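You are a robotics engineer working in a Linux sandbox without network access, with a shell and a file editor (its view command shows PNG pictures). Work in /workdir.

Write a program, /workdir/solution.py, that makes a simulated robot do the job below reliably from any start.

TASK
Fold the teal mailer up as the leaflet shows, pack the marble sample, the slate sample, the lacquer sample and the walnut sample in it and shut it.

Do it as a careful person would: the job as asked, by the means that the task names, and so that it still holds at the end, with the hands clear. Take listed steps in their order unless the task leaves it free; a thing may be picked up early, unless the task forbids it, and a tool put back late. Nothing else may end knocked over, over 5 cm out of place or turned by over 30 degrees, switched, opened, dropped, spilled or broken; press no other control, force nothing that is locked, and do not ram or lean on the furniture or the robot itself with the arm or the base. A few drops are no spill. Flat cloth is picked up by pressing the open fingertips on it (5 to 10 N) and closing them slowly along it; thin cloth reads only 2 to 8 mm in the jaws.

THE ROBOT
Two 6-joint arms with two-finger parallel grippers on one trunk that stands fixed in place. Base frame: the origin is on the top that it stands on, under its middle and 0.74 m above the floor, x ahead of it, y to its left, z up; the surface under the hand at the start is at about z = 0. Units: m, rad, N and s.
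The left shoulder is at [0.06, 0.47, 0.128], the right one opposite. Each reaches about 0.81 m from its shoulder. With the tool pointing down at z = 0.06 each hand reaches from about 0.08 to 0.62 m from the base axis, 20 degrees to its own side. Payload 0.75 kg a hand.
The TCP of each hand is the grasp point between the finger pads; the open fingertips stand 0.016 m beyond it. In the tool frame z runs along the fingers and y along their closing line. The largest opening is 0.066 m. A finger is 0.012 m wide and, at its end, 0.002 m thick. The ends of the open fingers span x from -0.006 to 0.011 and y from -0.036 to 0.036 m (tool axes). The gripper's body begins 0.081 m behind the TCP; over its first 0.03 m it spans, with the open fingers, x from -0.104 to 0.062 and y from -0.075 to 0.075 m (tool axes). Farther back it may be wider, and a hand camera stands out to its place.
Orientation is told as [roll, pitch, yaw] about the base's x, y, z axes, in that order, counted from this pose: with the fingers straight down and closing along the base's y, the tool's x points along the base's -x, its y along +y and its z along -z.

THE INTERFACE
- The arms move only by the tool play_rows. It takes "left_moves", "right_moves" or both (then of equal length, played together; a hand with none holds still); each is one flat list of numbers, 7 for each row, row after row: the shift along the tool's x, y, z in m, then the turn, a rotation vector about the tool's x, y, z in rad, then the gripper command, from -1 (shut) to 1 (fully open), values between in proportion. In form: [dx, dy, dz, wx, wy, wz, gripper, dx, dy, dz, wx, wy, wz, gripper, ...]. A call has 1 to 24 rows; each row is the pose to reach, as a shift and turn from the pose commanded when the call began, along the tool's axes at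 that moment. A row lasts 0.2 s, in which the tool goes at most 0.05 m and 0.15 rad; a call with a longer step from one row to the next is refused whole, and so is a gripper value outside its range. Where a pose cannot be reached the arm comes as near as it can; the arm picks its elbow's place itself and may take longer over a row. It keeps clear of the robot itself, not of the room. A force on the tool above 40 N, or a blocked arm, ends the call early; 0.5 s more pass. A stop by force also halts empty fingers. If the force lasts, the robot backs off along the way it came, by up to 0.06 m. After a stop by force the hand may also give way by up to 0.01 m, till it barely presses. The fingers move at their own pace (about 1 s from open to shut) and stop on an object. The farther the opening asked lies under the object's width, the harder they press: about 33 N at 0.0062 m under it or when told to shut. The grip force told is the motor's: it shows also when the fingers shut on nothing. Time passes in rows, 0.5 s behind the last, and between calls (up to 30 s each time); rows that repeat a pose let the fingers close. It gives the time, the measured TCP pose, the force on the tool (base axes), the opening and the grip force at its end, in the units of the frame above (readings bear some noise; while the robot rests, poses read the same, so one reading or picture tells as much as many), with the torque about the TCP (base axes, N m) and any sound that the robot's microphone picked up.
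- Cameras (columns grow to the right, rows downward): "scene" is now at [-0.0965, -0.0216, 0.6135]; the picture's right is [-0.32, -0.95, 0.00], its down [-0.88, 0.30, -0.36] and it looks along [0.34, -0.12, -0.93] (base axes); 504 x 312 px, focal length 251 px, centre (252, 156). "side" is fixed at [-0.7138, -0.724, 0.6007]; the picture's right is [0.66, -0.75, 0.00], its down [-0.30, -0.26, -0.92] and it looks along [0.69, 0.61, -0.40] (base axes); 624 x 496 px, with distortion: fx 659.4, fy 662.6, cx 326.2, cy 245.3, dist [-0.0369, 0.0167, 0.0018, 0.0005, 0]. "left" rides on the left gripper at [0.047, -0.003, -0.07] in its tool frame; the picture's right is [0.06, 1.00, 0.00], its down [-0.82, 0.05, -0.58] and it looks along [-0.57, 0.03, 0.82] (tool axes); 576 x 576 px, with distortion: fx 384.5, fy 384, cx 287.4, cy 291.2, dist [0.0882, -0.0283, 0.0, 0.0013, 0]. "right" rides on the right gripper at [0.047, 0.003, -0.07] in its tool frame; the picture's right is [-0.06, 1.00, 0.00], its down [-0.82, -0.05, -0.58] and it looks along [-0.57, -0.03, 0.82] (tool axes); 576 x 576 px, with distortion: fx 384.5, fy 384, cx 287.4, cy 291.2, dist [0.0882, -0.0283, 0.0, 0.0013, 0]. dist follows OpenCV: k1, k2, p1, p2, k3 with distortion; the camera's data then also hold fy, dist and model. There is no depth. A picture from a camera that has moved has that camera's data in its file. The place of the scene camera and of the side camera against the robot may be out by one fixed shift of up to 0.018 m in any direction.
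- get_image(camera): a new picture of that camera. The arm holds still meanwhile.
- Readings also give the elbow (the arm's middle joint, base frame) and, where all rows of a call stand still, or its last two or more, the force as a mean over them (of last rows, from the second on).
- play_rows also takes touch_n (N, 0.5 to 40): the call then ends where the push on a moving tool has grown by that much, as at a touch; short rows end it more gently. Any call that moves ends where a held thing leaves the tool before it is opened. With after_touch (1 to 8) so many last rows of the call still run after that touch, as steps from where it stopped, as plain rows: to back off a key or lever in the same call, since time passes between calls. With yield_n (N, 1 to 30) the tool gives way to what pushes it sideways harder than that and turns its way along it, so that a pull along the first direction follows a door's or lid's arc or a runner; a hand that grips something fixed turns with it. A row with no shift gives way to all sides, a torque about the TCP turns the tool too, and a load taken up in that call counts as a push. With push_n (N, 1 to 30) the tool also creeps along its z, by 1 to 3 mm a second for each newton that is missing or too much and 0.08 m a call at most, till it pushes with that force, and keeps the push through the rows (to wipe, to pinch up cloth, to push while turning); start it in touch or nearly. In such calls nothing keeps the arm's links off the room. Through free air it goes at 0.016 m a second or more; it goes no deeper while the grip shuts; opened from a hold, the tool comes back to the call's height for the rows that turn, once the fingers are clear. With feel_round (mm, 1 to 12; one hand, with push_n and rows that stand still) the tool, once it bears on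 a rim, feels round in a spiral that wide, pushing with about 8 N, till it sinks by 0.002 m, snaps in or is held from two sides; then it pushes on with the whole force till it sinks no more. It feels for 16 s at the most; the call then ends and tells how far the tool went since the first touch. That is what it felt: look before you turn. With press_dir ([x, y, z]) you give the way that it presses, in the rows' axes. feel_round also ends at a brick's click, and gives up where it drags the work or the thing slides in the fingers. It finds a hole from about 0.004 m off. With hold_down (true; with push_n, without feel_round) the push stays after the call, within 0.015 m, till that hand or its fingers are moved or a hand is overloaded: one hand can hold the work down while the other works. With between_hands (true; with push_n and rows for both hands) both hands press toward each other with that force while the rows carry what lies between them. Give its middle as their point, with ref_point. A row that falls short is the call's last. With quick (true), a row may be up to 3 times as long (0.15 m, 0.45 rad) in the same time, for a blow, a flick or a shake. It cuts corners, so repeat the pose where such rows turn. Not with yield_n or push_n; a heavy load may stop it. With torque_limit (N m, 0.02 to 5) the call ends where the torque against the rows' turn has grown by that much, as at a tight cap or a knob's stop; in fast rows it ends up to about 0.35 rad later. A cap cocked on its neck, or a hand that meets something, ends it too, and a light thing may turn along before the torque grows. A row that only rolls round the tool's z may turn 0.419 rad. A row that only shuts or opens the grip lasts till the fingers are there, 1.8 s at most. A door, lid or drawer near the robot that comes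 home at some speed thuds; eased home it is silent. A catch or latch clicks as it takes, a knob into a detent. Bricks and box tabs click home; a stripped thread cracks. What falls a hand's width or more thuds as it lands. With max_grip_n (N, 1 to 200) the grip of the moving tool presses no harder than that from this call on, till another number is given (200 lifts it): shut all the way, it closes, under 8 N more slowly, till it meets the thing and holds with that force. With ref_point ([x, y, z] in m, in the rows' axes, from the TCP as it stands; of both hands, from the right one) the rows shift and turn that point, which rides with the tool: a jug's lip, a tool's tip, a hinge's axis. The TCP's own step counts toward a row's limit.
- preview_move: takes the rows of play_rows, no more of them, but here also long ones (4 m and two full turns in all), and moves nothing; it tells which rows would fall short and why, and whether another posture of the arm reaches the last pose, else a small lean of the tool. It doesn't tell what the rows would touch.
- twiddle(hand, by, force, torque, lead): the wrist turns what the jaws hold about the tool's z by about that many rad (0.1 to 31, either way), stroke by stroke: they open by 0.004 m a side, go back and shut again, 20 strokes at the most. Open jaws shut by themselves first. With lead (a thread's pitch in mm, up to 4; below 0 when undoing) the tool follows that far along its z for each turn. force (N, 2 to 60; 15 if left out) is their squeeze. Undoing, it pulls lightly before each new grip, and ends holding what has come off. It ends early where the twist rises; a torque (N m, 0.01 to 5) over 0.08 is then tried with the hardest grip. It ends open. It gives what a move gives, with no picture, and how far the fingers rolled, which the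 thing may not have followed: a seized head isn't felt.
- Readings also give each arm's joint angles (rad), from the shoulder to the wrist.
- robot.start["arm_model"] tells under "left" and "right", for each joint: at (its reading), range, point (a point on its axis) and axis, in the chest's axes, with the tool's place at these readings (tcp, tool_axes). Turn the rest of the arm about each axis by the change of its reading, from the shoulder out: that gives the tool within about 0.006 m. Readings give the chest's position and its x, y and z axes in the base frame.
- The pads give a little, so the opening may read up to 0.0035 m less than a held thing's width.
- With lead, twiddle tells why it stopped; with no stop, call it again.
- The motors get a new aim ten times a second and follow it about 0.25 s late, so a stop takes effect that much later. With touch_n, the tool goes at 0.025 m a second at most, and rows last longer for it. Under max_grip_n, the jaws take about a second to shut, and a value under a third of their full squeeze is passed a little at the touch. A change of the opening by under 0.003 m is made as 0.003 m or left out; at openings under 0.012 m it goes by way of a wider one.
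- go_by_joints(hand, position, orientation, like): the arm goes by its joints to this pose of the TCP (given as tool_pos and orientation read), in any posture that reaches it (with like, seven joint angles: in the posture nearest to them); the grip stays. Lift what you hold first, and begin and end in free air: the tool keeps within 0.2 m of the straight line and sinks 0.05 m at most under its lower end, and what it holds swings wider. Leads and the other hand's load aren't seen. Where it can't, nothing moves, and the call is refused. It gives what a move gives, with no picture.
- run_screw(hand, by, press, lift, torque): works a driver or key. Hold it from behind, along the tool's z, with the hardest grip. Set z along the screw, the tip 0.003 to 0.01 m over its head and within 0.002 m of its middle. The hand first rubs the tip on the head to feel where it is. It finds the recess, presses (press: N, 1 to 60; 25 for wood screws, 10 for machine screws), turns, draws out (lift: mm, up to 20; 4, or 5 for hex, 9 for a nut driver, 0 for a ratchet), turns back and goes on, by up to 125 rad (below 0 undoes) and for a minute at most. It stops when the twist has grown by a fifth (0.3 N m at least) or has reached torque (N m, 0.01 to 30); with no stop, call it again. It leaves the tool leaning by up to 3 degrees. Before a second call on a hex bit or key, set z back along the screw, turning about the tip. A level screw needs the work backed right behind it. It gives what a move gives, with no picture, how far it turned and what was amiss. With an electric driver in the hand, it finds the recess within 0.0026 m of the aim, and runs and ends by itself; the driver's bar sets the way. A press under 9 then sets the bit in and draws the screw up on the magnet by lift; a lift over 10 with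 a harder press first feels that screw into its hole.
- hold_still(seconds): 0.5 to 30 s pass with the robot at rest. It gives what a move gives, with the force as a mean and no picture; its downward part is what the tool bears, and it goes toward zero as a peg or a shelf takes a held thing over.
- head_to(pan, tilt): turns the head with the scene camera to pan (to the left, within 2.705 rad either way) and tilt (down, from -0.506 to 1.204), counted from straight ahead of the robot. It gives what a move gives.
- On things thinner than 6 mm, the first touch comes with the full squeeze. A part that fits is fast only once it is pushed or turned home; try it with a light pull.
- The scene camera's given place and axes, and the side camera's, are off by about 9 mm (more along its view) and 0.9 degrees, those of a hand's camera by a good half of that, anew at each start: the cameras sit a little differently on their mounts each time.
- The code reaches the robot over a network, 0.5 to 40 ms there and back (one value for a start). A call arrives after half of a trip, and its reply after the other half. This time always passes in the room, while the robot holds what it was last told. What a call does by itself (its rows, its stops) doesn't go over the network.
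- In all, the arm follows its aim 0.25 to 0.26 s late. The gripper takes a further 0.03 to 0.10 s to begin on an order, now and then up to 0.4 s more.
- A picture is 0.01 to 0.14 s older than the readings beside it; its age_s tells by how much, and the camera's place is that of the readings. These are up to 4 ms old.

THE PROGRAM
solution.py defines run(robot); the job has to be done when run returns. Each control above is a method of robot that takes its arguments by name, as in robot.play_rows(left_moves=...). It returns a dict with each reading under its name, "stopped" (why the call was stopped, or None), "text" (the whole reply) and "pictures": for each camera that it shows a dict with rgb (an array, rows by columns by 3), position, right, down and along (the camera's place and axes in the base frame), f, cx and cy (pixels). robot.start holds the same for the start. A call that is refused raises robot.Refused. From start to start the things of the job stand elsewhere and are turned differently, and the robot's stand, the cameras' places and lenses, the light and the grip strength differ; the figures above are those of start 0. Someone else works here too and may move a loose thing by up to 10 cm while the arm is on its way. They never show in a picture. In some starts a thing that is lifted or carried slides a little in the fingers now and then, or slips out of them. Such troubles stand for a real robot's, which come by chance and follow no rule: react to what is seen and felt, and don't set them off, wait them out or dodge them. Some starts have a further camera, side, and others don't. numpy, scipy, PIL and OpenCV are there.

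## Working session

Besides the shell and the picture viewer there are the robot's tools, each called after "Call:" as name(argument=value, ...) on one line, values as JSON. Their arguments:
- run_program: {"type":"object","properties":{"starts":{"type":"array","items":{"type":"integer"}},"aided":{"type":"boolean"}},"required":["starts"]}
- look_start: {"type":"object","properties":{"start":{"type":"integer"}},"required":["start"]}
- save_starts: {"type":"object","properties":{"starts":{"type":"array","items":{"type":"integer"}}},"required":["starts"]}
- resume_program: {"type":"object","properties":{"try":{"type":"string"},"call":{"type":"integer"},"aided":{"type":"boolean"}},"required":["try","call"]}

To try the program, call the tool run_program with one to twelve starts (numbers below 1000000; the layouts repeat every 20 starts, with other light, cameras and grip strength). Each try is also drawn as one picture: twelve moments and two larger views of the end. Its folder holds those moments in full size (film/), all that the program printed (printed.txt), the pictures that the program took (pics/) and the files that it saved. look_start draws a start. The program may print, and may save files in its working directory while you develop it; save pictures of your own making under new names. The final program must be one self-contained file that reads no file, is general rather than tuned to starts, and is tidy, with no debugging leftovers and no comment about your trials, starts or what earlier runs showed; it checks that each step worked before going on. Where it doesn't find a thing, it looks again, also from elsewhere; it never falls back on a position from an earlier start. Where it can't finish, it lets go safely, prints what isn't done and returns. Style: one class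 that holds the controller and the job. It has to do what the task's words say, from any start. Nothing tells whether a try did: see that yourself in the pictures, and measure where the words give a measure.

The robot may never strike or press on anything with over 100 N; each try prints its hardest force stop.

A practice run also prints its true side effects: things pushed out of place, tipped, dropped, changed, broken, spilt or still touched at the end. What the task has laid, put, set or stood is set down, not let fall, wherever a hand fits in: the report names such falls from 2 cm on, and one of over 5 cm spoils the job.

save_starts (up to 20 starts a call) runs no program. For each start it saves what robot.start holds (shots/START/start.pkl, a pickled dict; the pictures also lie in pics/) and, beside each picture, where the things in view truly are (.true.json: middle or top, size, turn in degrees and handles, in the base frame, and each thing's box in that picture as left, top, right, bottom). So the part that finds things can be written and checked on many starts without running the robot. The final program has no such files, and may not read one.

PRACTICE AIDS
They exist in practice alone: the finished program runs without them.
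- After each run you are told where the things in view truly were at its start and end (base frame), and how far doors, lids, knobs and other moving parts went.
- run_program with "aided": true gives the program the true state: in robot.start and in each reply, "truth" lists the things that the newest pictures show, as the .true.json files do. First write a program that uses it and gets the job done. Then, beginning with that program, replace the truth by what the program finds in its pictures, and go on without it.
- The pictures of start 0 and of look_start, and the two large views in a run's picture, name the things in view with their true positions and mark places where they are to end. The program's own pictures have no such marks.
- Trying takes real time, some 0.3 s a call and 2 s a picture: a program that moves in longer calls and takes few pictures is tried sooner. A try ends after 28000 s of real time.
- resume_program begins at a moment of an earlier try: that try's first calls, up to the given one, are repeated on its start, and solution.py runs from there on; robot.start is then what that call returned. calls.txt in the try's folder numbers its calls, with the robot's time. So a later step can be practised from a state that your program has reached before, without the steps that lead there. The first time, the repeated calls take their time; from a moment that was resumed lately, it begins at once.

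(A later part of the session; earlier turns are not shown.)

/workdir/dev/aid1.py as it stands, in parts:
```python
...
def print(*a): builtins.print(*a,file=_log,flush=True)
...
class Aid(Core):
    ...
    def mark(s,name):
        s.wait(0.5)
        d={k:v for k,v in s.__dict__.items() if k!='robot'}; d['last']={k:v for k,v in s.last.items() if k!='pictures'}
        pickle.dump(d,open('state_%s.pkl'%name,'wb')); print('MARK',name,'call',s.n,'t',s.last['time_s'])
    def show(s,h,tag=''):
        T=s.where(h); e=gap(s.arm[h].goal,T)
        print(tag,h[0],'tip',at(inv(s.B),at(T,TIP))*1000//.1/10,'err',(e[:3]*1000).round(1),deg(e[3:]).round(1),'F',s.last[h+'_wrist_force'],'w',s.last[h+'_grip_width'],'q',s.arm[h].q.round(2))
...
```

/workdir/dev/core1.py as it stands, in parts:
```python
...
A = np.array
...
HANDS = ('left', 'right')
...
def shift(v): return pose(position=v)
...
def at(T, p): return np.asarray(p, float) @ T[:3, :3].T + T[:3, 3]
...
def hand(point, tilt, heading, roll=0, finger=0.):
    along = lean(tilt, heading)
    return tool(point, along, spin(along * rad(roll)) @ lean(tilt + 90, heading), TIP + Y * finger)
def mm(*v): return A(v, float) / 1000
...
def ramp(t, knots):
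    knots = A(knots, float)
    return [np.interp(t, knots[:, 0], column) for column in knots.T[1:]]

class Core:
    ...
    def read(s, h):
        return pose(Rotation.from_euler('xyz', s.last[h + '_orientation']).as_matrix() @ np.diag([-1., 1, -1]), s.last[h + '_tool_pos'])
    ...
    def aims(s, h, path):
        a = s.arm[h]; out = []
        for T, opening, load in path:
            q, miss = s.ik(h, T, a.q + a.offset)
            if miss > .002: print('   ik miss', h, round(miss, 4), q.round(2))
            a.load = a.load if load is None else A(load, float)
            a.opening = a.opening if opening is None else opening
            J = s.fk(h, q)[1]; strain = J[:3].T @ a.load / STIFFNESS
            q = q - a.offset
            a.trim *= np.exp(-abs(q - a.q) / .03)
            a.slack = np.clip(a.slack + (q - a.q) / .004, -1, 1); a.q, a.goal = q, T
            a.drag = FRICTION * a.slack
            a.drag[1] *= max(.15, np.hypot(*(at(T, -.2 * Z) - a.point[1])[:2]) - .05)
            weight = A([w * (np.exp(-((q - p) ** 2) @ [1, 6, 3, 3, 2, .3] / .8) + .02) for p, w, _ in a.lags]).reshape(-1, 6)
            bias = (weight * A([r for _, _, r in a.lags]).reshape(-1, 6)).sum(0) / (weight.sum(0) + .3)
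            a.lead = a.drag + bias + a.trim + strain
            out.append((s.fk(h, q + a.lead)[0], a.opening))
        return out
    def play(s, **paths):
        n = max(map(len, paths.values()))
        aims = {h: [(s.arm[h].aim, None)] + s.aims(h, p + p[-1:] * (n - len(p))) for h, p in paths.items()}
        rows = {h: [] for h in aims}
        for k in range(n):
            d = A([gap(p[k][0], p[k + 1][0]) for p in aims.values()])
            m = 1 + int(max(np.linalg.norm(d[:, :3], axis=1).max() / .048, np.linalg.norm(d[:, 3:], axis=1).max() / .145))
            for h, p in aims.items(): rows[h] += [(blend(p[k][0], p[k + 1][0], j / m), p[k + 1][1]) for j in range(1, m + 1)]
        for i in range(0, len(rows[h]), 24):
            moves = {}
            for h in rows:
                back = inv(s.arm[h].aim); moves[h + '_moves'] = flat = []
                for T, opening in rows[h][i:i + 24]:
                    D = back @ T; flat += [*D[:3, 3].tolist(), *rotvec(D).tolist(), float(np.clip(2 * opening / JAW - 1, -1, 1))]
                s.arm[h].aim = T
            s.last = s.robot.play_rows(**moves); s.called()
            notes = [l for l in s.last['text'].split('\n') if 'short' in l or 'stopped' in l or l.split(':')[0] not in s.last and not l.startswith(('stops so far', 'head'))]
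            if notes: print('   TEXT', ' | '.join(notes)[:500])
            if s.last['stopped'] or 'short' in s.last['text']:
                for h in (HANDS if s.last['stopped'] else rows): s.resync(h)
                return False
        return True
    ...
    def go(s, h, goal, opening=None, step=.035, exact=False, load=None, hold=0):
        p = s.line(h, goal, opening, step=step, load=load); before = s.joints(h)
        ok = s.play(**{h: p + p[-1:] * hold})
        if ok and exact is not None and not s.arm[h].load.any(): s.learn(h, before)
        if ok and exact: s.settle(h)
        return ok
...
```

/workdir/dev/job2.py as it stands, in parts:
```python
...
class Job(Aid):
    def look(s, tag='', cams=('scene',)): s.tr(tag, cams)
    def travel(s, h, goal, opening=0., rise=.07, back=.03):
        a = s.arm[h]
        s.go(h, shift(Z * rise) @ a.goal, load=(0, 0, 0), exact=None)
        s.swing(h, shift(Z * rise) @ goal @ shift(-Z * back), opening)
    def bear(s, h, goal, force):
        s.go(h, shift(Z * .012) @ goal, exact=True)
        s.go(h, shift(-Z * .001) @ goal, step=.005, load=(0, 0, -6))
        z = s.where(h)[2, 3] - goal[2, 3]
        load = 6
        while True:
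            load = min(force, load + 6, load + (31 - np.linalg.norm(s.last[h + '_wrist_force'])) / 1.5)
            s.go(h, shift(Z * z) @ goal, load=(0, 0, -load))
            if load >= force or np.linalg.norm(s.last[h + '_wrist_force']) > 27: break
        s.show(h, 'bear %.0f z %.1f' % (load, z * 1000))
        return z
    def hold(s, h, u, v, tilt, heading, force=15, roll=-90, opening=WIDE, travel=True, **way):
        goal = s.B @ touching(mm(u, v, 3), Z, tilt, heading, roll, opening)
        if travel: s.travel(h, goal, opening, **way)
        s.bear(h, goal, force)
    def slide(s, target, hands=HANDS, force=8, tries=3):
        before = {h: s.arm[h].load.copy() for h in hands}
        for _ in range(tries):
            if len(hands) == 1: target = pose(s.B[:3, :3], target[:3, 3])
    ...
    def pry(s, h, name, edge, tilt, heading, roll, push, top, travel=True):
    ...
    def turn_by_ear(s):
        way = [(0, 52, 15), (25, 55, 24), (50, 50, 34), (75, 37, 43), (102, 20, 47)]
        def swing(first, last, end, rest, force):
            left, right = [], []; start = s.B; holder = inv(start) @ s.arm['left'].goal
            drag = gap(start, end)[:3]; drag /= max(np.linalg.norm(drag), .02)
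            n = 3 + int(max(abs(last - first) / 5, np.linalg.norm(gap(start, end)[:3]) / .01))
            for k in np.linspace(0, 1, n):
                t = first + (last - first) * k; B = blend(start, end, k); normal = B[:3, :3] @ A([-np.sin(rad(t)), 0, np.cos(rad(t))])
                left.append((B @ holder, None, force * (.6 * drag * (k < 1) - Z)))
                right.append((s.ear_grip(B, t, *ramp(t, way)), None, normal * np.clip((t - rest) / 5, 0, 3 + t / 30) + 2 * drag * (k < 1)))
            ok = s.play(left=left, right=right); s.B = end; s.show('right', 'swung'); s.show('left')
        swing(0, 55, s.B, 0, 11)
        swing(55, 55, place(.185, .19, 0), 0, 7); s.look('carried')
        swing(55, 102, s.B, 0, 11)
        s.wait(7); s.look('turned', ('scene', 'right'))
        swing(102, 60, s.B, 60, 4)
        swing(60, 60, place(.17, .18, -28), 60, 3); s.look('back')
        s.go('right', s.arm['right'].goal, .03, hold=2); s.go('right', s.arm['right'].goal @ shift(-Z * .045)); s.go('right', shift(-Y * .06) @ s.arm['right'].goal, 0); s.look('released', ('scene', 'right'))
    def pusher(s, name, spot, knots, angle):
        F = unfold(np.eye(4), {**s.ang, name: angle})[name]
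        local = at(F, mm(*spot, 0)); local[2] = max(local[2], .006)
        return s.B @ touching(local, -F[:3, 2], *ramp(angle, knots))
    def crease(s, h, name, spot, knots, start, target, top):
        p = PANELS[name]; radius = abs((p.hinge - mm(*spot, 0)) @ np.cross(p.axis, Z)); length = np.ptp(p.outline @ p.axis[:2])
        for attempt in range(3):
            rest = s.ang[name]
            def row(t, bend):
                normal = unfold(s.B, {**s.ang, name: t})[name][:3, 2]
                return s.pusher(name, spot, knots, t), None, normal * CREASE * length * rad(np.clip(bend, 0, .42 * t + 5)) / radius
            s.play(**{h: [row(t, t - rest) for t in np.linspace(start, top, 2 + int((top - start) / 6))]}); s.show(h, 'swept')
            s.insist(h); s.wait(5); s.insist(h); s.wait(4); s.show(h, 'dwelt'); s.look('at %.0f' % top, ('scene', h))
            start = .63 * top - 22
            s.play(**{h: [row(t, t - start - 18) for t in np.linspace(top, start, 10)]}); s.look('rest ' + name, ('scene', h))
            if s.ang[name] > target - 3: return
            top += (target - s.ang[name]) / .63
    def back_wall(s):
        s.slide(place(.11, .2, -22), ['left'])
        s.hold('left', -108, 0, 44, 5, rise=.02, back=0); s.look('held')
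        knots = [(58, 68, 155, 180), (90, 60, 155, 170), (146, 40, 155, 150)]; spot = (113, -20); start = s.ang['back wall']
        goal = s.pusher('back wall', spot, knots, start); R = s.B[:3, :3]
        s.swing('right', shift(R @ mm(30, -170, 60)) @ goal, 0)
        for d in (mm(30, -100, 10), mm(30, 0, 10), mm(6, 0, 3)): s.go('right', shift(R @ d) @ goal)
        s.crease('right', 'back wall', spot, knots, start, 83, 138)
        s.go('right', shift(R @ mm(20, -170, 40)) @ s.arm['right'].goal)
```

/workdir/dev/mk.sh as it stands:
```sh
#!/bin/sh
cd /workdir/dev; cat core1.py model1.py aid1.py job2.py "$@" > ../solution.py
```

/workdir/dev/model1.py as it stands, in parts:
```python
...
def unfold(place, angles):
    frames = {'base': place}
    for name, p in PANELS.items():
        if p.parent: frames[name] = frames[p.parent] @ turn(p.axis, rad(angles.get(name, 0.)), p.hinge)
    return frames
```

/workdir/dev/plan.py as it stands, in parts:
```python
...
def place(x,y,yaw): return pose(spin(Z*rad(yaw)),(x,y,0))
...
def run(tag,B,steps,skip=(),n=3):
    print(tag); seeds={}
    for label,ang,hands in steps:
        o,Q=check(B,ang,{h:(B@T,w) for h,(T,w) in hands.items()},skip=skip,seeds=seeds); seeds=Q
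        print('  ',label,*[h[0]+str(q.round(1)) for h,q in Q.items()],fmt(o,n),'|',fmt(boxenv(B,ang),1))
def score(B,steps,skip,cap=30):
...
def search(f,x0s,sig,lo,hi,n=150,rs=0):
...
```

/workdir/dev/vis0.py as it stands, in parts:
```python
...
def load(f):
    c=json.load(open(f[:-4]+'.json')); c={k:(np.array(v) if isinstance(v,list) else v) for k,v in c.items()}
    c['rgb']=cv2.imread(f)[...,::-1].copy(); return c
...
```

Call:
resume_program(try="026_start0", call=35, aided=true)

```text
start 0: the program ran to its end; ended at 157 s after 87 calls; force stops 1, the hardest at 40 N; side effects: mailer is still touched; mailer lid is still touched; picture: runs/030_start0/film.png
truly, at the start (base frame, m): teal mailer middle [0.125, 0.146, 0.002], turned -92.0 degrees; marble sample middle [0.141, -0.23, 0.014], turned 179.0 degrees; teal mailer inside top [0.129, 0.146, 0.003], turned -92.0 degrees; slate sample middle [0.056, -0.318, 0.014], turned 179.0 degrees; lacquer sample middle [0.063, -0.225, 0.014], turned 173.0 degrees; walnut sample middle [0.134, -0.324, 0.014], turned 173.0 degrees; fingertip towel middle [0.454, 0.679, 0.019], its own corners [[0.475, 0.755, 0.003], [0.546, 0.674, 0.003], [0.334, 0.617, 0.003], [0.465, 0.736, 0.029]], 33% lying open; teal mailer left lid wing middle [0.315, 0.249, 0.002], turned to 0.0 degrees (shut 90.0, open 0.0); blue pyjama top middle [0.324, -0.4, 0.029], its own corners (two of the hem, then the upper outer ends) [[0.372, -0.42, 0.002], [0.306, -0.414, 0.001], [0.238, -0.42, 0.001], [0.389, -0.362, 0.001]], the middle of its top edge [0.269, -0.385, 0.022], 20% lying open; fingertip towel middle [0.28, 0.71, 0.023], its own corners [[0.336, 0.695, 0.003], [0.292, 0.608, 0.003], [0.227,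 0.621, 0.003], [0.358, 0.745, 0.003]], 27% lying open; teal mailer left back ear middle [0.222, 0.265, 0.002], turned to 0.0 degrees (shut 90.0, open 0.0); teal mailer left inner wall middle [0.133, 0.345, 0.002], turned to 0.0 degrees (shut 90.0, open 0.0); teal mailer left wall top middle [0.132, 0.311, 0.002], turned to 0.0 degrees (shut 90.0, open 0.0); sample board middle [0.098, -0.274, 0.005], turned 176.0 degrees; teal mailer left outer wall middle [0.13, 0.276, 0.002], turned to 0.0 degrees (shut 90.0, open 0.0); teal mailer tuck flap middle [0.397, 0.135, 0.002], turned to -0.0 degrees (shut 90.0, open 0.0)
truly, at the end (base frame, m): teal mailer middle [0.025, 0.243, 0.002], turned -142.0 degrees; marble sample middle [0.141, -0.23, 0.014], turned 179.0 degrees; teal mailer inside top [0.028, 0.24, 0.003], turned -142.0 degrees; slate sample middle [0.056, -0.318, 0.014], turned 179.0 degrees; lacquer sample middle [0.063, -0.225, 0.014], turned 173.0 degrees; walnut sample middle [0.134, -0.324, 0.014], turned 173.0 degrees; teal mailer back wall middle [0.073, 0.182, 0.029], turned to 59.6 degrees (shut 90.0, open 0.0); teal mailer lid middle [0.101, 0.146, 0.108], turned to 1.1 degrees (shut 90.0, open 0.0); teal mailer front wall middle [-0.032, 0.316, 0.002], turned to 1.1 degrees (shut 90.0, open 0.0); teal mailer right lid wing middle [0.015, 0.078, 0.109], turned to 1.2 degrees (shut 90.0, open 0.0); teal mailer right back ear middle [-0.028, 0.118, 0.034], turned to 28.9 degrees (shut 90.0, open 0.0); teal mailer right outer wall middle [-0.077, 0.162, 0.002], turned to -0.0 degrees (shut 90.0, open 0.0); teal mailer left lid wing middle [0.188, 0.214, 0.109], turned to 0.3 degrees (shut 90.0, open 0.0); teal mailer left outer wall middle [0.128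, 0.323, 0.002], turned to 0.1 degrees (shut 90.0, open 0.0); teal mailer tuck flap middle [0.128, 0.113, 0.185], turned to -0.1 degrees (shut 90.0, open 0.0); teal mailer left back ear middle [0.169, 0.258, 0.028], turned to 0.3 degrees (shut 90.0, open 0.0)
truly, parts that move: teal mailer left lid wing turns from 90 (shut) to 0 (open) degrees: 0 at the start, 0 to 0.3 on the way, 0.3 at the end; teal mailer left back ear turns from 90 (shut) to 0 (open) degrees: 0 at the start, 0 to 0.3 on the way, 0.3 at the end; teal mailer left inner wall turns from 90 (shut) to 0 (open) degrees: 0 at the start, 0 to 0 on the way, 0 at the end; teal mailer left wall top turns from 90 (shut) to 0 (open) degrees: 0 at the start, -0.1 to 0 on the way, -0.1 at the end; teal mailer left outer wall turns from 90 (shut) to 0 (open) degrees: 0 at the start, 0 to 1.3 on the way, 0.1 at the end; teal mailer tuck flap turns from 90 (shut) to 0 (open) degrees: -0 at the start, -0.1 to -0 on the way, -0.1 at the end; teal mailer front wall turns from 90 (shut) to 0 (open) degrees: 0.4 at the start, -0 to 2.2 on the way, 1.1 at the end; teal mailer right back ear turns from 90 (shut) to 0 (open) degrees: 0.8 at the start, 0.8 to 53.5 on the way, 28.9 at the end
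```

```bash
cd /workdir/runs/030_start0; cut -c1-200 log.txt | tail -n +5
```

```text
TR pried t 55.0 [0.082, 0.196, 0.002] -2.8 tilt 0 {'rbe': 53.5, 'lowa': 0.8}
TR off t 56.0 [0.082, 0.196, 0.002] -2.8 tilt 0 {'rbe': 23.1, 'lowa': 0.8}
grip r tip [  99.9 -111.    19.5] err [-1.   0.8 -3.2] [-0.4  0.  -0.1] F [2.7, 11.3, 1.1] w 0.0018 q [1.18 0.54 1.64 0.91 0.59 0.51]
MARK gripped call 61 t 66.2
swung r tip [  76.1 -114.7   38.5] err [ 8.2 -1.6 -6.7] [-0.6  1.  -2.1] F [5.1, 9.1, -5.5] w 0.0048 q [ 1.45  0.42  1.68 -0.25  0.44  1.18]
 l tip [-21.9   7.9   5.3] err [ 0.8 -2.6  0.3] [ 0.2  0.2 -0.2] F [2.4, 0.9, 24.8] w 0.06 q [ 2.05  0.19  2.31 -0.68  1.12  2.5 ]
swung r tip [  66.5 -113.    44.5] err [-1.2  0.2 -0.8] [ 0.3  1.1 -1.3] F [-0.5, -5.3, -3.2] w 0.0021 q [1.2  0.49 1.57 0.13 0.47 0.6 ]
 l tip [-31.3   5.6   6.7] err [-8.3 -4.4  1.8] [-0.9  0.5 -1.2] F [-10.9, -1.0, 17.9] w 0.06 q [ 1.69  0.14  2.38 -0.87  0.97  2.37]
TR carried t 72.8 [0.174, 0.186, 0.003] 2.2 tilt 1 {'rbe': 49.5, 'bwa': 45.4, 'lowa': 1.3, 'lfe': 1.3}
swung r tip [  44.3 -121.3   37.1] err [ 0.4 -0.9 -1. ] [ 0.2  1.5 -0.6] F [4.2, -0.9, 2.9] w 0.0024 q [ 1.35  0.42  1.84 -1.28  0.2   1.24]
 l tip [-19.3   9.9   6.3] err [-7.9 -4.5  1.4] [-1.   0.8 -1.1] F [-8.9, -0.7, 22.8] w 0.06 q [ 1.69  0.14  2.38 -0.87  0.97  2.37]
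TR turned t 83.3 [0.174, 0.186, 0.002] 2.3 tilt 0 {'rbe': 21.9, 'rowa': -1.4, 'rwat': 1.2, 'bwa': 98.5, 'lowa': 0.8, 'lfe': 1.2}
swung r tip [  59.8 -115.8   42.6] err [-4.8 -1.7 -2.5] [-0.5 -0.2  1. ] F [-4.1, -8.2, 0.5] w 0.0018 q [1.22 0.47 1.61 0.13 0.42 0.5 ]
 l tip [-12.4  12.9   6.3] err [-1.2 -1.3  1.4] [-0.7  0.3 -0.4] F [-1.8, -0.2, 8.8] w 0.06 q [ 1.69  0.14  2.38 -0.87  0.97  2.37]
swung r tip [  72.3 -110.8   43.4] err [ 8.1 -0.4 -1.8] [-0.6 -0.5 -0.6] F [2.9, -5.2, -0.3] w 0.0018 q [ 1.5   0.41  1.71 -0.69  0.63  1.9 ]
 l tip [-9.6 14.1  5.7] err [ 0.9 -0.9  0.7] [-0.1 -0.7 -0.2] F [-5.3, -2.3, 7.0] w 0.0597 q [ 1.62 -0.02  2.62 -1.3   0.65  2.26]
TR back t 87.6 [0.181, 0.18, 0.002] -28.2 tilt 0 {'rbe': 44.9, 'rwat': 0.9, 'bwa': 60.2, 'lfe': 1.1, 'l': -0.8}
TR released t 91.1 [0.181, 0.179, 0.002] -28.4 tilt 0 {'bwa': 50.3, 'rbe': 30.7, 'rwat': 0.9, 'lfe': 1.1}
MARK raised call 77 t 92.2
TR slid t 94.5 [0.114, 0.195, 0.002] -27.1 tilt 0 {'rbe': 29.4, 'bwa': 46.2, 'lfe': 0.9, 'rowa': 0.7}
slid l tip [-33.1  11.    5.1] err [ 7.1 -1.9  0.1] [ 0.4 -1.   0. ] F [8.3, 0.6, 15.7] w 0.0603 q [ 2.05 -0.02  2.62 -1.02  0.85  2.38]
bear 12 z -2.0 l tip [-106.9    2.7    4.9] err [-1.5  3.5 -0.1] [0.2 0.4 0.3] F [-4.3, 1.3, 31.4] w 0.06 q [ 2.35  0.1   2.49 -0.79  1.07  2.54]
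TR held t 102.2 [0.114, 0.196, 0.002] -27.1 tilt 0 {'rbe': 29.4, 'lfe': 0.9, 'l': -0.7}
   TEXT stopped in row 3 (left hand): the force on the tool passed its limit at 40 N (the readings are from after the stop); the commanded pose is now the measured one
swept r tip [  6.4 -33.6  24.6] err [-23.8  -6.7 -13. ] [-1.7  0.1  2.7] F [-0.3, -10.1, 0.8] w 0.0 q [1.27 0.81 1.09 0.79 0.9  2.92]
dwelt r tip [ 25.  -14.7  37.4] err [ 0.7  1.1 -0.7] [-0.1  0.  -0.4] F [-0.4, -1.2, 0.4] w 0.0 q [1.27 0.81 1.09 0.79 0.9  2.92]
TR at 138 t 128.6 [0.066, 0.224, 0.003] -36.4 tilt 2 {'bwa': 78.1, 'fwa': 1.8, 'l': 2.4, 'rbe': 29.1, 'rfe': 0.6, 'rlwi': 1.3, 'lfe': 0.7}
   ik miss right 0.0255 [1.42 0.8  1.1  0.68 0.72 3.05]
   ik miss right 0.0134 [1.4  0.77 1.17 0.79 0.68 3.05]
TR rest back wall t 131.4 [0.037, 0.238, 0.002] -45.3 tilt 0 {'l': 0.8, 'bwa': 57.2, 'fwa': 1.2, 'rlwi': 1.2, 'rbe': 29.0}
   ik miss right 0.0121 [1.47 0.69 1.37 1.05 0.41 3.05]
   ik miss right 0.0348 [1.48 0.71 1.32 0.9  0.43 3.05]
   ik miss right 0.0542 [1.49 0.73 1.27 0.78 0.46 3.05]
   ik miss right 0.0701 [1.5  0.75 1.22 0.66 0.5  3.05]
   ik miss right 0.0825 [1.51 0.77 1.17 0.57 0.54 3.05]
   ik miss right 0.0918 [1.52 0.8  1.11 0.49 0.59 3.05]
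   ik miss right 0.0985 [1.53 0.83 1.05 0.42 0.64 3.05]
   ik miss right 0.1006 [1.53 0.85 1.02 0.41 0.65 3.05]
   ik miss right 0.1014 [1.54 0.86 1.01 0.41 0.65 3.05]
   ik miss right 0.1018 [1.54 0.87 1.   0.41 0.64 3.05]
   ik miss right 0.1017 [1.54 0.89 1.   0.41 0.64 3.05]
   ik miss right 0.1011 [1.54 0.9  0.99 0.41 0.63 3.05]
   ik miss right 0.1007 [1.54 0.9  0.99 0.41 0.62 3.05]
   TEXT right hand out of reach, approached as far as the arm can: row 2 (row 2: the arm would meet the robot's body; short by 0.011 m and 0.035 rad)
swept r tip [ 92.1 -17.2  44.8] err [0. 0. 0.] [0. 0. 0.] F [2.8, 5.7, -3.7] w 0.0 q [1.35 0.65 1.64 1.95 0.56 2.42]
dwelt r tip [ 92.6 -16.9  46.1] err [ 0.5 -0.2  1.3] [ 0.1  0.1 -0.3] F [3.1, 3.9, -2.7] w 0.0 q [1.35 0.65 1.64 1.95 0.56 2.42]
TR at 179 t 142.5 [0.025, 0.243, 0.002] -51.8 tilt 0 {'bwa': 59.4, 'l': 1.1, 'fwa': 1.1, 'rlwi': 1.2, 'rbe': 29.0}
   ik miss right 0.1541 [1.6  0.91 0.98 0.24 0.58 3.05]
   ik miss right 0.1545 [1.59 0.89 0.99 0.24 0.59 3.05]
   ik miss right 0.1542 [1.59 0.87 1.   0.24 0.59 3.05]
   ik miss right 0.1526 [1.59 0.85 1.02 0.25 0.6  3.05]
   ik miss right 0.1485 [1.58 0.8  1.11 0.3  0.53 3.05]
   ik miss right 0.136 [1.56 0.75 1.21 0.42 0.42 3.05]
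   ik miss right 0.1085 [1.55 0.71 1.31 0.61 0.33 3.05]
   ik miss right 0.0565 [1.54 0.68 1.4  0.93 0.26 3.05]
   TEXT right hand out of reach, approached as far as the arm can: row 1 (row 1: the arm would meet the robot's body; short by 0.013 m and 0.14 rad)
TR rest back wall t 143.4 [0.025, 0.243, 0.002] -51.8 tilt 0 {'bwa': 59.4, 'l': 1.1, 'fwa': 1.1, 'rlwi': 1.2, 'rbe': 29.0}
   ik miss right 0.045 [1.53 0.67 1.41 1.   0.25 3.05]
   ik miss right 0.0831 [1.54 0.69 1.36 0.77 0.29 3.05]
   ik miss right 0.1105 [1.55 0.71 1.31 0.6  0.34 3.05]
   ik miss right 0.1288 [1.56 0.74 1.25 0.48 0.39 3.05]
   ik miss right 0.1406 [1.57 0.76 1.19 0.38 0.45 3.05]
   ik miss right 0.1476 [1.58 0.79 1.12 0.31 0.51 3.05]
   ik miss right 0.1513 [1.58 0.83 1.05 0.26 0.58 3.05]
   ik miss right 0.1528 [1.59 0.85 1.02 0.25 0.6  3.05]
   ik miss right 0.1538 [1.59 0.86 1.01 0.24 0.6  3.05]
   ik miss right 0.1544 [1.59 0.88 0.99 0.24 0.59 3.05]
   ik miss right 0.1545 [1.59 0.89 0.99 0.24 0.59 3.05]
   ik miss right 0.1542 [1.6  0.9  0.98 0.24 0.58 3.05]
   ik miss right 0.1542 [1.6  0.91 0.98 0.24 0.58 3.05]
   ik miss right 0.1541 [1.6  0.91 0.98 0.24 0.58 3.05]
   ik miss right 0.1537 [1.6  0.9  0.99 0.25 0.57 3.05]
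   ik miss right 0.1528 [1.59 0.9  1.   0.25 0.57 3.05]
   ik miss right 0.1516 [1.59 0.89 1.01 0.25 0.56 3.05]
   ik miss right 0.1501 [1.59 0.88 1.03 0.26 0.56 3.05]
   ik miss right 0.1482 [1.59 0.88 1.05 0.27 0.55 3.05]
   TEXT right hand out of reach, approached as far as the arm can: row 1 (row 1: the arm would meet the robot's body; short by 0.034 m and 0.07 rad)
swept r tip [104.9   0.4  46.3] err [0. 0. 0.] [0. 0. 0.] F [2.4, 3.3, -1.9] w 0.0 q [1.35 0.65 1.64 1.95 0.56 2.42]
dwelt r tip [105.    0.   47.9] err [-0.3 -0.3  1.6] [ 0.2 -0.1  0. ] F [2.2, 2.8, -2.5] w 0.0 q [1.35 0.65 1.64 1.95 0.56 2.42]
TR at 216 t 154.3 [0.025, 0.243, 0.002] -51.8 tilt 0 {'bwa': 59.7, 'l': 1.1, 'fwa': 1.1, 'rlwi': 1.2, 'rbe': 28.9}
   ik miss right 0.1482 [1.59 0.88 1.05 0.27 0.55 3.05]
   ik miss right 0.1515 [1.59 0.89 1.01 0.25 0.56 3.05]
   ik miss right 0.1535 [1.6  0.9  0.99 0.25 0.57 3.05]
   ik miss right 0.1542 [1.6  0.91 0.98 0.24 0.58 3.05]
   ik miss right 0.1545 [1.59 0.9  0.99 0.24 0.58 3.05]
   ik miss right 0.1542 [1.59 0.87 1.   0.24 0.59 3.05]
   ik miss right 0.1524 [1.59 0.84 1.03 0.25 0.6  3.05]
   ik miss right 0.1461 [1.57 0.79 1.14 0.33 0.5  3.05]
   ik miss right 0.1264 [1.56 0.73 1.26 0.49 0.38 3.05]
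   ik miss right 0.0812 [1.54 0.69 1.37 0.78 0.29 3.05]
   TEXT right hand out of reach, approached as far as the arm can: row 1 (row 1: the arm would meet the robot's body; short by 0.011 m and 0.122 rad)
TR rest back wall t 155.2 [0.025, 0.243, 0.002] -51.8 tilt 0 {'bwa': 59.5, 'l': 1.1, 'fwa': 1.1, 'rlwi': 1.2, 'rbe': 28.9}
   TEXT right hand out of reach, approached as far as the arm can: row 1 (row 1: the arm would meet the robot's body; short by 0.034 m and 0.0 rad)
MARK back call 122 t 157.0
```

```bash
cd /workdir/runs/030_start0; sed -n '94,102p' calls.txt | cut -c1-150; python3 - <<'E'
import pickle,numpy as np
np.set_printoptions(precision=2,suppress=True,linewidth=200)
f=open('rec.pkl','rb')
try:
    while 1:
        r=pickle.load(f)
        if 86<=r[0]<=98 and r[1]=='left': print(r[0],r[4],r[5],r[7],(r[2]-r[3])*1000)
except EOFError: pass
E
cd ../../dev; sed -i "s/            if miss > .002: print('   ik miss', h, round(miss, 4), q.round(2))/            s.miss = max(getattr(s, 'miss', 0), miss)/; s/            if notes: print(/            if s.miss > .002: print('   ik miss', round(s.miss, 3)); s.miss = 0\n            if notes: print(/" core1.py
```

```text
94 113.1 s play_rows
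95 117.1 s play_rows
96 117.8 s play_rows
97 118.5 s play_rows
98 124.0 s hold_still
99 128.6 s hold_still
100 128.6 s get_image
101 128.6 s get_image
102 131.4 s play_rows
86 [ 1.  1. -1. -1. -1. -1.] [0. 0. 0.] [4.5, 1.5, 0.5] [ 2.06  5.69  6.55 -2.52 -1.95  1.1 ]
87 [ 1.  1.  1. -1. -1.  1.] [ 0.  0. -6.] [-4.3, 3.6, 21.4] [ 8.46 -4.99  5.38 13.4  -4.22  2.74]
88 [ 0.99  1.    1.   -1.   -1.    1.  ] [  0.     0.   -11.92] [-4.3, 1.3, 31.4] [ 9.02 -6.27  3.57 15.25  0.65  1.08]
89 [ 0.99  1.    1.   -1.   -1.    1.  ] [  0.     0.   -11.92] [-4.3, 1.3, 31.4] [ 9.02 -6.27  3.57 15.25  0.65  1.08]
90 [ 0.99  1.    1.   -1.   -1.    1.  ] [  0.     0.   -11.92] [-5.1, 2.5, 32.0] [ 9.25 -6.18  4.06 14.54 -0.04  1.22]
91 [ 0.99  1.    1.   -1.   -1.    1.  ] [  0.     0.   -11.92] [-5.3, 3.0, 32.0] [ 8.97 -6.34  4.31 14.31 -0.21  1.17]
92 [ 0.99  1.    1.   -1.   -1.    1.  ] [  0.     0.   -11.92] [-3.9, 2.7, 32.5] [ 8.97 -6.34  4.31 14.31 -0.21  1.17]
93 [ 0.99  1.    1.   -1.   -1.    1.  ] [  0.     0.   -11.92] [-1.4, -0.3, 4.4] [ 8.87 -5.64  4.48 15.47  6.94 11.52]
94 [0. 0. 0. 0. 0. 0.] [0. 0. 0.] [0.5, 0.3, 1.8] [ 1.1   0.21  0.13 -0.66  1.82  1.38]
95 [0. 0. 0. 0. 0. 0.] [0. 0. 0.] [-1.4, 2.0, 3.5] [ 8.08 -2.4  -0.61  2.22  0.32  0.05]
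96 [0. 0. 0. 0. 0. 0.] [0. 0. 0.] [-1.9, 1.1, 1.8] [ 6.92 -2.09 -1.1   1.52  0.02 -0.58]
97 [0. 0. 0. 0. 0. 0.] [0. 0. 0.] [-0.4, 0.7, 3.2] [ 6.92 -2.09 -1.1   1.52  0.02 -0.58]
98 [0. 0. 0. 0. 0. 0.] [0. 0. 0.] [-1.5, 2.5, 2.8] [ 7.01 -2.57  0.25 -0.63 -1.67  1.03]
```

View /workdir/runs/030_start0/film.png

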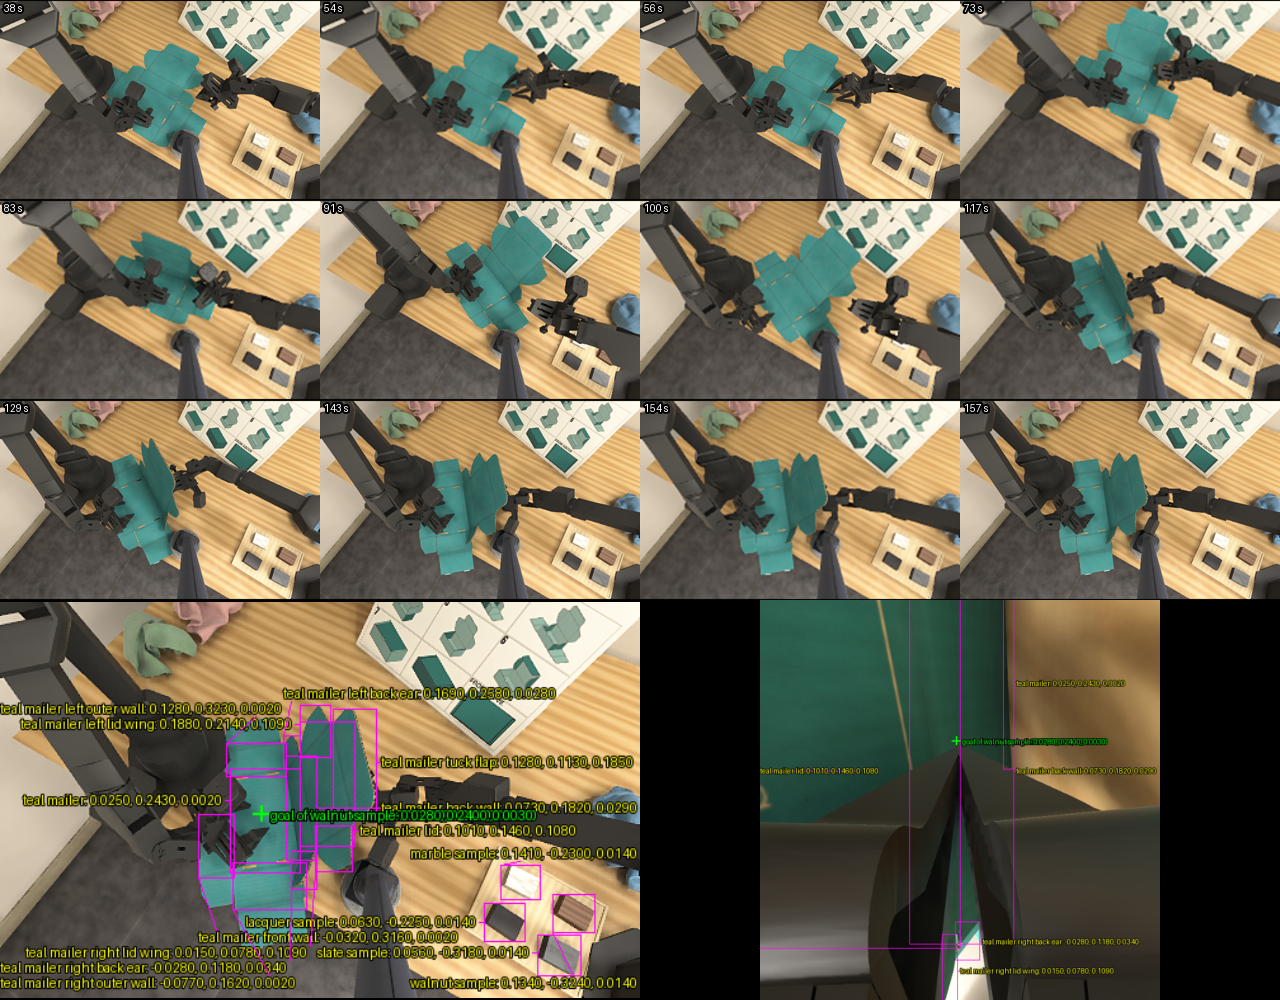

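```bash
cd /workdir/dev
cat > p7.py <<'E'
from plan import *
import sys
def touching(point, normal, tilt, heading, roll, opening=0.):
    T = hand(point, tilt, heading, roll); n = -T[:3, :3].T @ normal
    return T @ shift(-A([.006 * np.tanh(3 * n[0]), (opening / 2 + .002) * np.tanh(3 * n[1]), 0]))
def steps(x,ts=(46,68,90,115,140)):
    K=[(46,*x[0:3]),(90,*x[3:6]),(140,*x[6:9])]; out=[]
    for t in ts:
        ang={'back wall':t,'right back ear':np.interp(t,[95,125],[29,0])}; F=unfold(np.eye(4),ang)['back wall']
        out.append((t,ang,{'right':(touching(at(F,mm(113,x[9],0)),-F[:3,2],*ramp(t,K)),0)}))
    return out
def f(x):
    B=place(x[10]/1000,x[11]/1000,x[12]); c,w=score(B,steps(x),{('right','back wall'),('right','right back ear')})
    return c+.02*max(0,140-x[7])+.02*max(0,125-x[4])+.01*max(0,-70-x[9]),w
if __name__=='__main__':
    r=int(sys.argv[1])
    x0=[65,105,r,60,125,r,42,145,r,-75,180,190,0]
    for res in search(f,[x0],A([5,7,12]*3+[5,4,4,3]),[20,80,-270]*3+[-84,172,180,-8],[80,180,270]*3+[-30,190,200,3],n=260): 
        print(res); x=A(res[1]); run('',place(x[10]/1000,x[11]/1000,x[12]),steps(x),{('right','back wall'),('right','right back ear')})
E
(python3 p7.py -90 > /tmp/a1 &  python3 p7.py -130 > /tmp/a2; wait); cat /tmp/a1 /tmp/a2 | cut -c1-200
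```

```text
(np.float64(2.77), [72.0, 113.0, -58.0, 73.0, 134.0, -124.0, 28.0, 155.0, -67.0, -84.0, 179.0, 196.0, -8.0], -3, 'r:f+/right lid wing@46')

   46 r[ 1.   0.7  1.6 -1.3 -0.9  1.4] r:f+/right lid wing=-3 r:f-/right lid wing=0 r:f+/lid=2 | tuck flap/leaf=34
   68 r[ 0.9  0.7  1.5 -1.5 -1.   0.9] r:f+/right lid wing=-0 r:f-/right lid wing=3 r:f+/lid=4 | left lid wing/leaf=116
   90 r[ 0.9  0.8  1.4 -1.6 -1.1  0.4] r:f+/lid=6 r:f-/lid=6 r:f+/right lid wing=8 | left inner wall/leaf=117
   115 r[ 1.   0.8  1.1 -2.2 -1.2  1.3] r:f+/lid=4 r:f+/right lid wing=5 r:f-/lid=6 | left lid wing/base1=89
   140 r[ 1.2  0.9  0.8 -2.7 -1.4  2.1] r:f+/lid=4 r:f-/lid=5 r:f+/right lid wing=8 | left lid wing/base1=55
(np.float64(2.58), [71.0, 80.0, -108.0, 78.0, 134.0, -120.0, 32.0, 141.0, -141.0, -84.0, 173.0, 187.0, -8.0], -1, 'r:f-/right lid wing@68')

   46 r[ 1.2  0.6  1.9 -0.1 -0.6 -0.3] r:f-/lid=2 r:f-/right lid wing=3 r:cube/table=5 | tuck flap/leaf=40
   68 r[ 1.   0.6  1.8 -1.  -0.8  0.2] r:f-/right lid wing=-1 r:f+/right lid wing=2 r:f+/lid=4 | left lid wing/leaf=122
   90 r[ 0.9  0.8  1.5 -1.5 -1.2  0.4] r:f+/lid=7 r:f-/lid=7 r:f+/right lid wing=9 | left inner wall/leaf=123
   115 r[ 1.   0.7  1.4 -2.  -1.   0.6] r:f+/lid=7 r:f-/lid=7 r:f+/right lid wing=9 | left lid wing/base1=90
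   140 r[ 1.2  0.7  1.2 -2.6 -1.1  0.9] r:f+/lid=6 r:f-/lid=6 r:f+/right lid wing=9 | left lid wing/base1=57
```

```bash
cd /workdir/dev; python3 - <<'E'
s=open('job2.py').read()
s=s.replace("""        if travel: s.travel(h, goal, opening, **way)
        s.bear(h, goal, force)
""","""        if travel: s.travel(h, goal, opening, **way)
        s.bear(h, goal, force); s.ease(h)
    def ease(s, h):
        a = s.arm[h]; a.slack = np.zeros(6); a.trim = np.zeros(6); s.play(**{h: [(a.goal, None, None)]}); s.show(h, 'eased')
""")
s=s.replace("load = min(force, load + 6, load + (31 - np.linalg.norm(s.last[h + '_wrist_force'])) / 1.5)","load = min(force, load + 6, load + (34 - np.linalg.norm(s.last[h + '_wrist_force'])) / 1.5)").replace("> 27: break","> 30: break")
s=s.replace("place(.17, .18, -28)","place(.17, .18, -21)")
s=s.replace("            if s.ang[name] > target - 3: return\n","            if s.ang[name] > target - 3 or s.ang[name] < target - 15 or s.arm[HANDS[h == 'left']].load[2] == 0: return\n")
a=s.index("    def back_wall(")
s=s[:a]+'''    def back_wall(s):
        s.slide(place(.115, .19, -20), ['left'])
        s.hold('left', -108, -20, 44, 5, rise=.02, back=0); s.look('held')
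        knots = [(46, 66, 145, 175), (90, 60, 152, 160), (146, 40, 155, 140)]; spot = (113, -25); start = s.ang['back wall']
        goal = s.pusher('back wall', spot, knots, start); R = s.B[:3, :3]
        s.swing('right', shift(R @ mm(60, -150, 30)) @ goal, 0)
        for d in (mm(75, -90, -3), mm(75, 0, -3), mm(5, 0, 0)): s.go('right', shift(R @ d) @ goal); s.show('left')
        s.look('behind', ('scene', 'right'))
        s.crease('right', 'back wall', spot, knots, start, 84, 140)
        s.go('right', shift(R @ mm(30, -150, 20)) @ s.arm['right'].goal)
    def front_wall(s):
        s.slide(place(.245, .2, -20), ['left'])
        s.swing('right', shift(s.B[:3, :3] @ mm(0, -80, 80)) @ s.B @ hand(mm(22, -112, 4), 42, 95, 0))
        s.hold('right', 22, -112, 42, 95, 22, 0, 0, travel=False); s.look('held')
        s.pry('left', 'front wall', mm(-124, -72, 0), 54, 0, 180, 9, 50); s.look('front off', ('scene', 'left'))
        if s.ang['front wall'] < 5: return
        knots = [(0, 45, 0, 180), (100, 45, 0, 180), (146, 32, 0, 180)]; spot = (-113, -72)
        s.go('left', shift(s.B[:3, :3] @ mm(-22, 0, 0)) @ s.pusher('front wall', spot, knots, 5), 0, exact=True)
        s.crease('left', 'front wall', spot, knots, 5, 85, 140)
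        s.go('left', shift(s.B[:3, :3] @ mm(-30, 0, 50)) @ s.arm['left'].goal)
'''
open('job2.py','w').write(s)
E
cat > exp31.py <<'E'
def run(robot):
    s=Job(robot,('030_start0','raised')); s.look('start')
    s.back_wall(); s.mark('back')
    if s.ang['back wall']<72: return
    s.front_wall(); s.mark('front')
FAKE={'start':{'B':(.181,.179,-28)},'slid':[{'B':(.115,.19,-27)},{'B':(.245,.2,-27)}],'rest back wall':{'back wall':86,'right back ear':-8},'front off':{'front wall':17},'rest front wall':{'front wall':86}}
E
./mk.sh exp31.py; ALL=1 python3 fake.py | cut -c1-200 | head -70
```

```text
CLEAR 370 slide<back_wall:349 l:f+/front wall=-2 l:f-/front wall=-2 l:fold=5 l:f+/table=6
CLEAR 370 go<bear<hold<back_wall:350 l:f+/front wall=-1 l:f-/front wall=0
CLEAR 370 go<bear<hold<back_wall:350 l:f+/front wall=-1 l:f-/front wall=0
CLEAR 370 go<bear<hold<back_wall:350 l:f+/front wall=-1 l:f-/front wall=0
CLEAR 370 ease<hold<back_wall:350 l:f+/front wall=-1 l:f-/front wall=0
CLEAR 370 go<back_wall:354 r:rail/table=1
CLEAR 370 go<back_wall:354 r:rail/table=1
CLEAR 370 go<back_wall:354 r:rail/lid=-12 r:d405/right lid wing=-8 r:rail/right lid wing=-5 r:f-/lid=-4
CLEAR 370 crease<back_wall:356 r:body/lid=-34 r:body/tuck flap=-32 r:body/right lid wing=-31 r:d405/right lid wing=-25
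CLEAR 370 crease<back_wall:356 r:body/right lid wing=-32 r:body/lid=-32 r:body/tuck flap=-27 r:d405/right lid wing=-24
MARK back call 97 t 129.2
CLEAR 372 slide<front_wall:359 l:fold=-0 l:f-/front wall=0 l:f+/front wall=1 l:f+/left outer wall=2
CLEAR 372 slide<front_wall:359 l:f+/front wall=-1 l:f-/front wall=-0 l:fold=-0
CLEAR 372 go<bear<hold<front_wall:361 r:f-/right outer wall=2 r:f+/right outer wall=3 r:body/right lid wing=5
CLEAR 372 go<bear<hold<front_wall:361 r:f-/right outer wall=2 r:f+/right outer wall=3
CLEAR 372 go<bear<hold<front_wall:361 r:f-/right outer wall=2 r:f+/right outer wall=3
CLEAR 372 go<bear<hold<front_wall:361 r:f-/right outer wall=2 r:f+/right outer wall=3
CLEAR 372 ease<hold<front_wall:361 r:f-/right outer wall=2 r:f+/right outer wall=3
CLEAR 372 go<travel<pry<front_wall:362 l:fold=-0
CLEAR 372 go<bear<pry<front_wall:362 l:f+/table=3
CLEAR 372 go<bear<pry<front_wall:362 l:f+/table=3
CLEAR 372 go<pry<front_wall:362 l:f+/front wall=0 l:f+/table=3
CLEAR 372 pry<front_wall:362 l:f+/front wall=-2 l:f+/table=4
CLEAR 372 crease<front_wall:366 l:f+/front wall=-0 l:f-/front wall=-0
CLEAR 372 crease<front_wall:366 l:lim5=4
MARK front call 125 t 188.79999999999993
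 time 188.79999999999993
```

```bash
cd /workdir/dev; python3 - <<'E'
s=open('job2.py').read()
s=s.replace("s.hold('left', -108, -20, 44, 5, rise","s.hold('left', -108, -20, 44, 12, rise").replace("mm(75, -90, -3), mm(75, 0, -3)","mm(75, -90, 2), mm(75, 0, 2)").replace("place(.245, .2, -20)","place(.235, .19, -20)")
open('job2.py','w').write(s)
E
./mk.sh exp31.py
```

```text
(no output)
```

Call:
resume_program(try="030_start0", call=77, aided=true)

```text
start 0: the program ran to its end; ended at 135 s after 33 calls; force stops 0; side effects: mailer front is still touched; picture: runs/031_start0/film.png
truly, at the start (base frame, m): teal mailer middle [0.125, 0.146, 0.002], turned -92.0 degrees; marble sample middle [0.141, -0.23, 0.014], turned 179.0 degrees; teal mailer inside top [0.129, 0.146, 0.003], turned -92.0 degrees; slate sample middle [0.056, -0.318, 0.014], turned 179.0 degrees; lacquer sample middle [0.063, -0.225, 0.014], turned 173.0 degrees; walnut sample middle [0.134, -0.324, 0.014], turned 173.0 degrees; fingertip towel middle [0.454, 0.679, 0.019], its own corners [[0.475, 0.755, 0.003], [0.546, 0.674, 0.003], [0.334, 0.617, 0.003], [0.465, 0.736, 0.029]], 33% lying open; teal mailer left lid wing middle [0.315, 0.249, 0.002], turned to 0.0 degrees (shut 90.0, open 0.0); blue pyjama top middle [0.324, -0.4, 0.029], its own corners (two of the hem, then the upper outer ends) [[0.372, -0.42, 0.002], [0.306, -0.414, 0.001], [0.238, -0.42, 0.001], [0.389, -0.362, 0.001]], the middle of its top edge [0.269, -0.385, 0.022], 20% lying open; fingertip towel middle [0.28, 0.71, 0.023], its own corners [[0.336, 0.695, 0.003], [0.292, 0.608, 0.003], [0.227, 0.621, 0.003], [0.358, 0.745, 0.003]], 27% lying open; teal mailer left back ear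 middle [0.222, 0.265, 0.002], turned to 0.0 degrees (shut 90.0, open 0.0); teal mailer left inner wall middle [0.133, 0.345, 0.002], turned to 0.0 degrees (shut 90.0, open 0.0); teal mailer left wall top middle [0.132, 0.311, 0.002], turned to 0.0 degrees (shut 90.0, open 0.0); sample board middle [0.098, -0.274, 0.005], turned 176.0 degrees; teal mailer left outer wall middle [0.13, 0.276, 0.002], turned to 0.0 degrees (shut 90.0, open 0.0); teal mailer tuck flap middle [0.397, 0.135, 0.002], turned to -0.0 degrees (shut 90.0, open 0.0)
truly, at the end (base frame, m): teal mailer middle [0.095, 0.187, 0.002], turned -122.0 degrees; marble sample middle [0.141, -0.23, 0.014], turned 179.0 degrees; teal mailer inside top [0.099, 0.185, 0.003], turned -122.0 degrees; slate sample middle [0.056, -0.318, 0.014], turned 179.0 degrees; lacquer sample middle [0.063, -0.225, 0.014], turned 173.0 degrees; walnut sample middle [0.134, -0.324, 0.014], turned 173.0 degrees; teal mailer front wall middle [0.017, 0.236, 0.002], turned to 0.0 degrees (shut 90.0, open 0.0); teal mailer right lid wing middle [0.156, 0.019, 0.097], turned to 0.5 degrees (shut 90.0, open 0.0); teal mailer right front ear middle [-0.047, 0.132, 0.002], turned to 0.1 degrees (shut 90.0, open 0.0); teal mailer right back ear middle [0.092, 0.049, 0.033], turned to 29.2 degrees (shut 90.0, open 0.0); teal mailer right outer wall middle [0.027, 0.077, 0.002], turned to 0.0 degrees (shut 90.0, open 0.0); teal mailer left front ear middle [0.083, 0.339, 0.002], turned to 1.0 degrees (shut 90.0, open 0.0); teal mailer lid middle [0.214, 0.113, 0.096], turned to 0.7 degrees (shut 90.0, open 0.0); teal mailer right wall top middle [0.008, 0.047, 0.002], turned to 0.4 degrees (shut 90.0, open 0.0); teal mailer back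 wall middle [0.165, 0.144, 0.026], turned to 50.0 degrees (shut 90.0, open 0.0); teal mailer left outer wall middle [0.164, 0.297, 0.002], turned to 0.0 degrees (shut 90.0, open 0.0)
truly, parts that move: teal mailer left lid wing turns from 90 (shut) to 0 (open) degrees: 0 at the start, 0 to 0.3 on the way, 0.3 at the end; teal mailer left back ear turns from 90 (shut) to 0 (open) degrees: 0 at the start, 0 to 0.3 on the way, 0.3 at the end; teal mailer left inner wall turns from 90 (shut) to 0 (open) degrees: 0 at the start, 0 to 0 on the way, 0 at the end; teal mailer left wall top turns from 90 (shut) to 0 (open) degrees: 0 at the start, 0 to 0 on the way, -0 at the end; teal mailer left outer wall turns from 90 (shut) to 0 (open) degrees: 0 at the start, 0 to 1.3 on the way, 0 at the end; teal mailer tuck flap turns from 90 (shut) to 0 (open) degrees: -0 at the start, -0 to -0 on the way, -0 at the end; teal mailer front wall turns from 90 (shut) to 0 (open) degrees: 0.4 at the start, -0 to 0.6 on the way, 0 at the end; teal mailer right back ear turns from 90 (shut) to 0 (open) degrees: 0.8 at the start, 0.8 to 53.5 on the way, 29.2 at the end
```

```bash
cd /workdir/runs/031_start0; cut -c1-190 log.txt | head -60
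```

```text
TR start t 92.2 [0.181, 0.179, 0.002] -28.4 tilt 0 {'bwa': 50.3, 'rbe': 30.7, 'rwat': 0.9, 'lfe': 1.1}
TR slid t 94.4 [0.121, 0.186, 0.002] -26.3 tilt 0 {'rbe': 29.5, 'bwa': 46.1, 'lfe': 1.0}
slid l tip [-31.7   9.2   5.2] err [ 7.6 -1.9  0.2] [ 0.2 -1.   0. ] F [7.4, -0.6, 15.5] w 0.0603 q [ 2.   -0.    2.6  -1.04  0.83  2.36]
bear 15 z -2.1 l tip [-107.3  -19.2    4.6] err [-2.9  1.4 -0.2] [0.  0.3 0.1] F [-2.4, -0.1, 34.9] w 0.0597 q [ 2.26  0.19  2.35 -0.74  1.13  2.51]
eased l tip [-107.3  -19.2    4.6] err [-2.9  1.4 -0.2] [0.  0.3 0.1] F [-3.1, 2.8, 30.2] w 0.0597 q [ 2.26  0.19  2.35 -0.74  1.13  2.51]
TR held t 103.4 [0.119, 0.186, 0.002] -26.2 tilt 0 {'rbe': 29.5, 'lfe': 1.0, 'l': -0.8}
 l tip [-105.6  -19.3    4.6] err [-2.9  1.3 -0.2] [0.  0.3 0.1] F [-2.7, 1.4, 30.2] w 0.0597 q [ 2.26  0.19  2.35 -0.74  1.13  2.51]
 l tip [-105.6  -19.3    4.6] err [-2.9  1.4 -0.2] [0.1 0.4 0.1] F [-2.5, 2.1, 29.3] w 0.0597 q [ 2.26  0.19  2.35 -0.74  1.13  2.51]
 l tip [-105.6  -19.3    4.6] err [-2.9  1.4 -0.2] [0.1 0.4 0.1] F [-1.9, 2.5, 30.7] w 0.0597 q [ 2.26  0.19  2.35 -0.74  1.13  2.51]
TR behind t 114.5 [0.119, 0.186, 0.002] -26.1 tilt 0 {'bwa': 61.0, 'l': 0.8, 'rbe': 29.5, 'lfe': 0.9}
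swept r tip [ 61.  -15.   18.3] err [ 36.  -11.  -18.3] [-2.  -0.4 -2.9] F [8.1, -12.9, 2.6] w 0.0 q [1.26 0.77 1.16 0.8  0.89 2.7 ]
   TEXT stopped in row 1 (right hand): the arm was blocked; the commanded pose is now the measured one
dwelt r tip [ 62.5 -14.9  19.2] err [ 0.8 -0.5  0.3] [-0.2 -0.1  0.1] F [-0.7, -3.8, 0.1] w 0.0 q [1.2  0.79 1.17 0.78 0.89 2.7 ]
TR at 140 t 129.6 [0.119, 0.187, 0.002] -26.0 tilt 0 {'bwa': 92.4, 'l': 1.9, 'rbe': 29.2, 'lfe': 0.9, 'rwat': 0.6}
TR rest back wall t 132.4 [0.096, 0.188, 0.002] -31.3 tilt 1 {'fwa': 0.6, 'bwa': 63.5, 'rbe': 29.2, 'lfe': 1.0}
MARK back call 110 t 135.0
```

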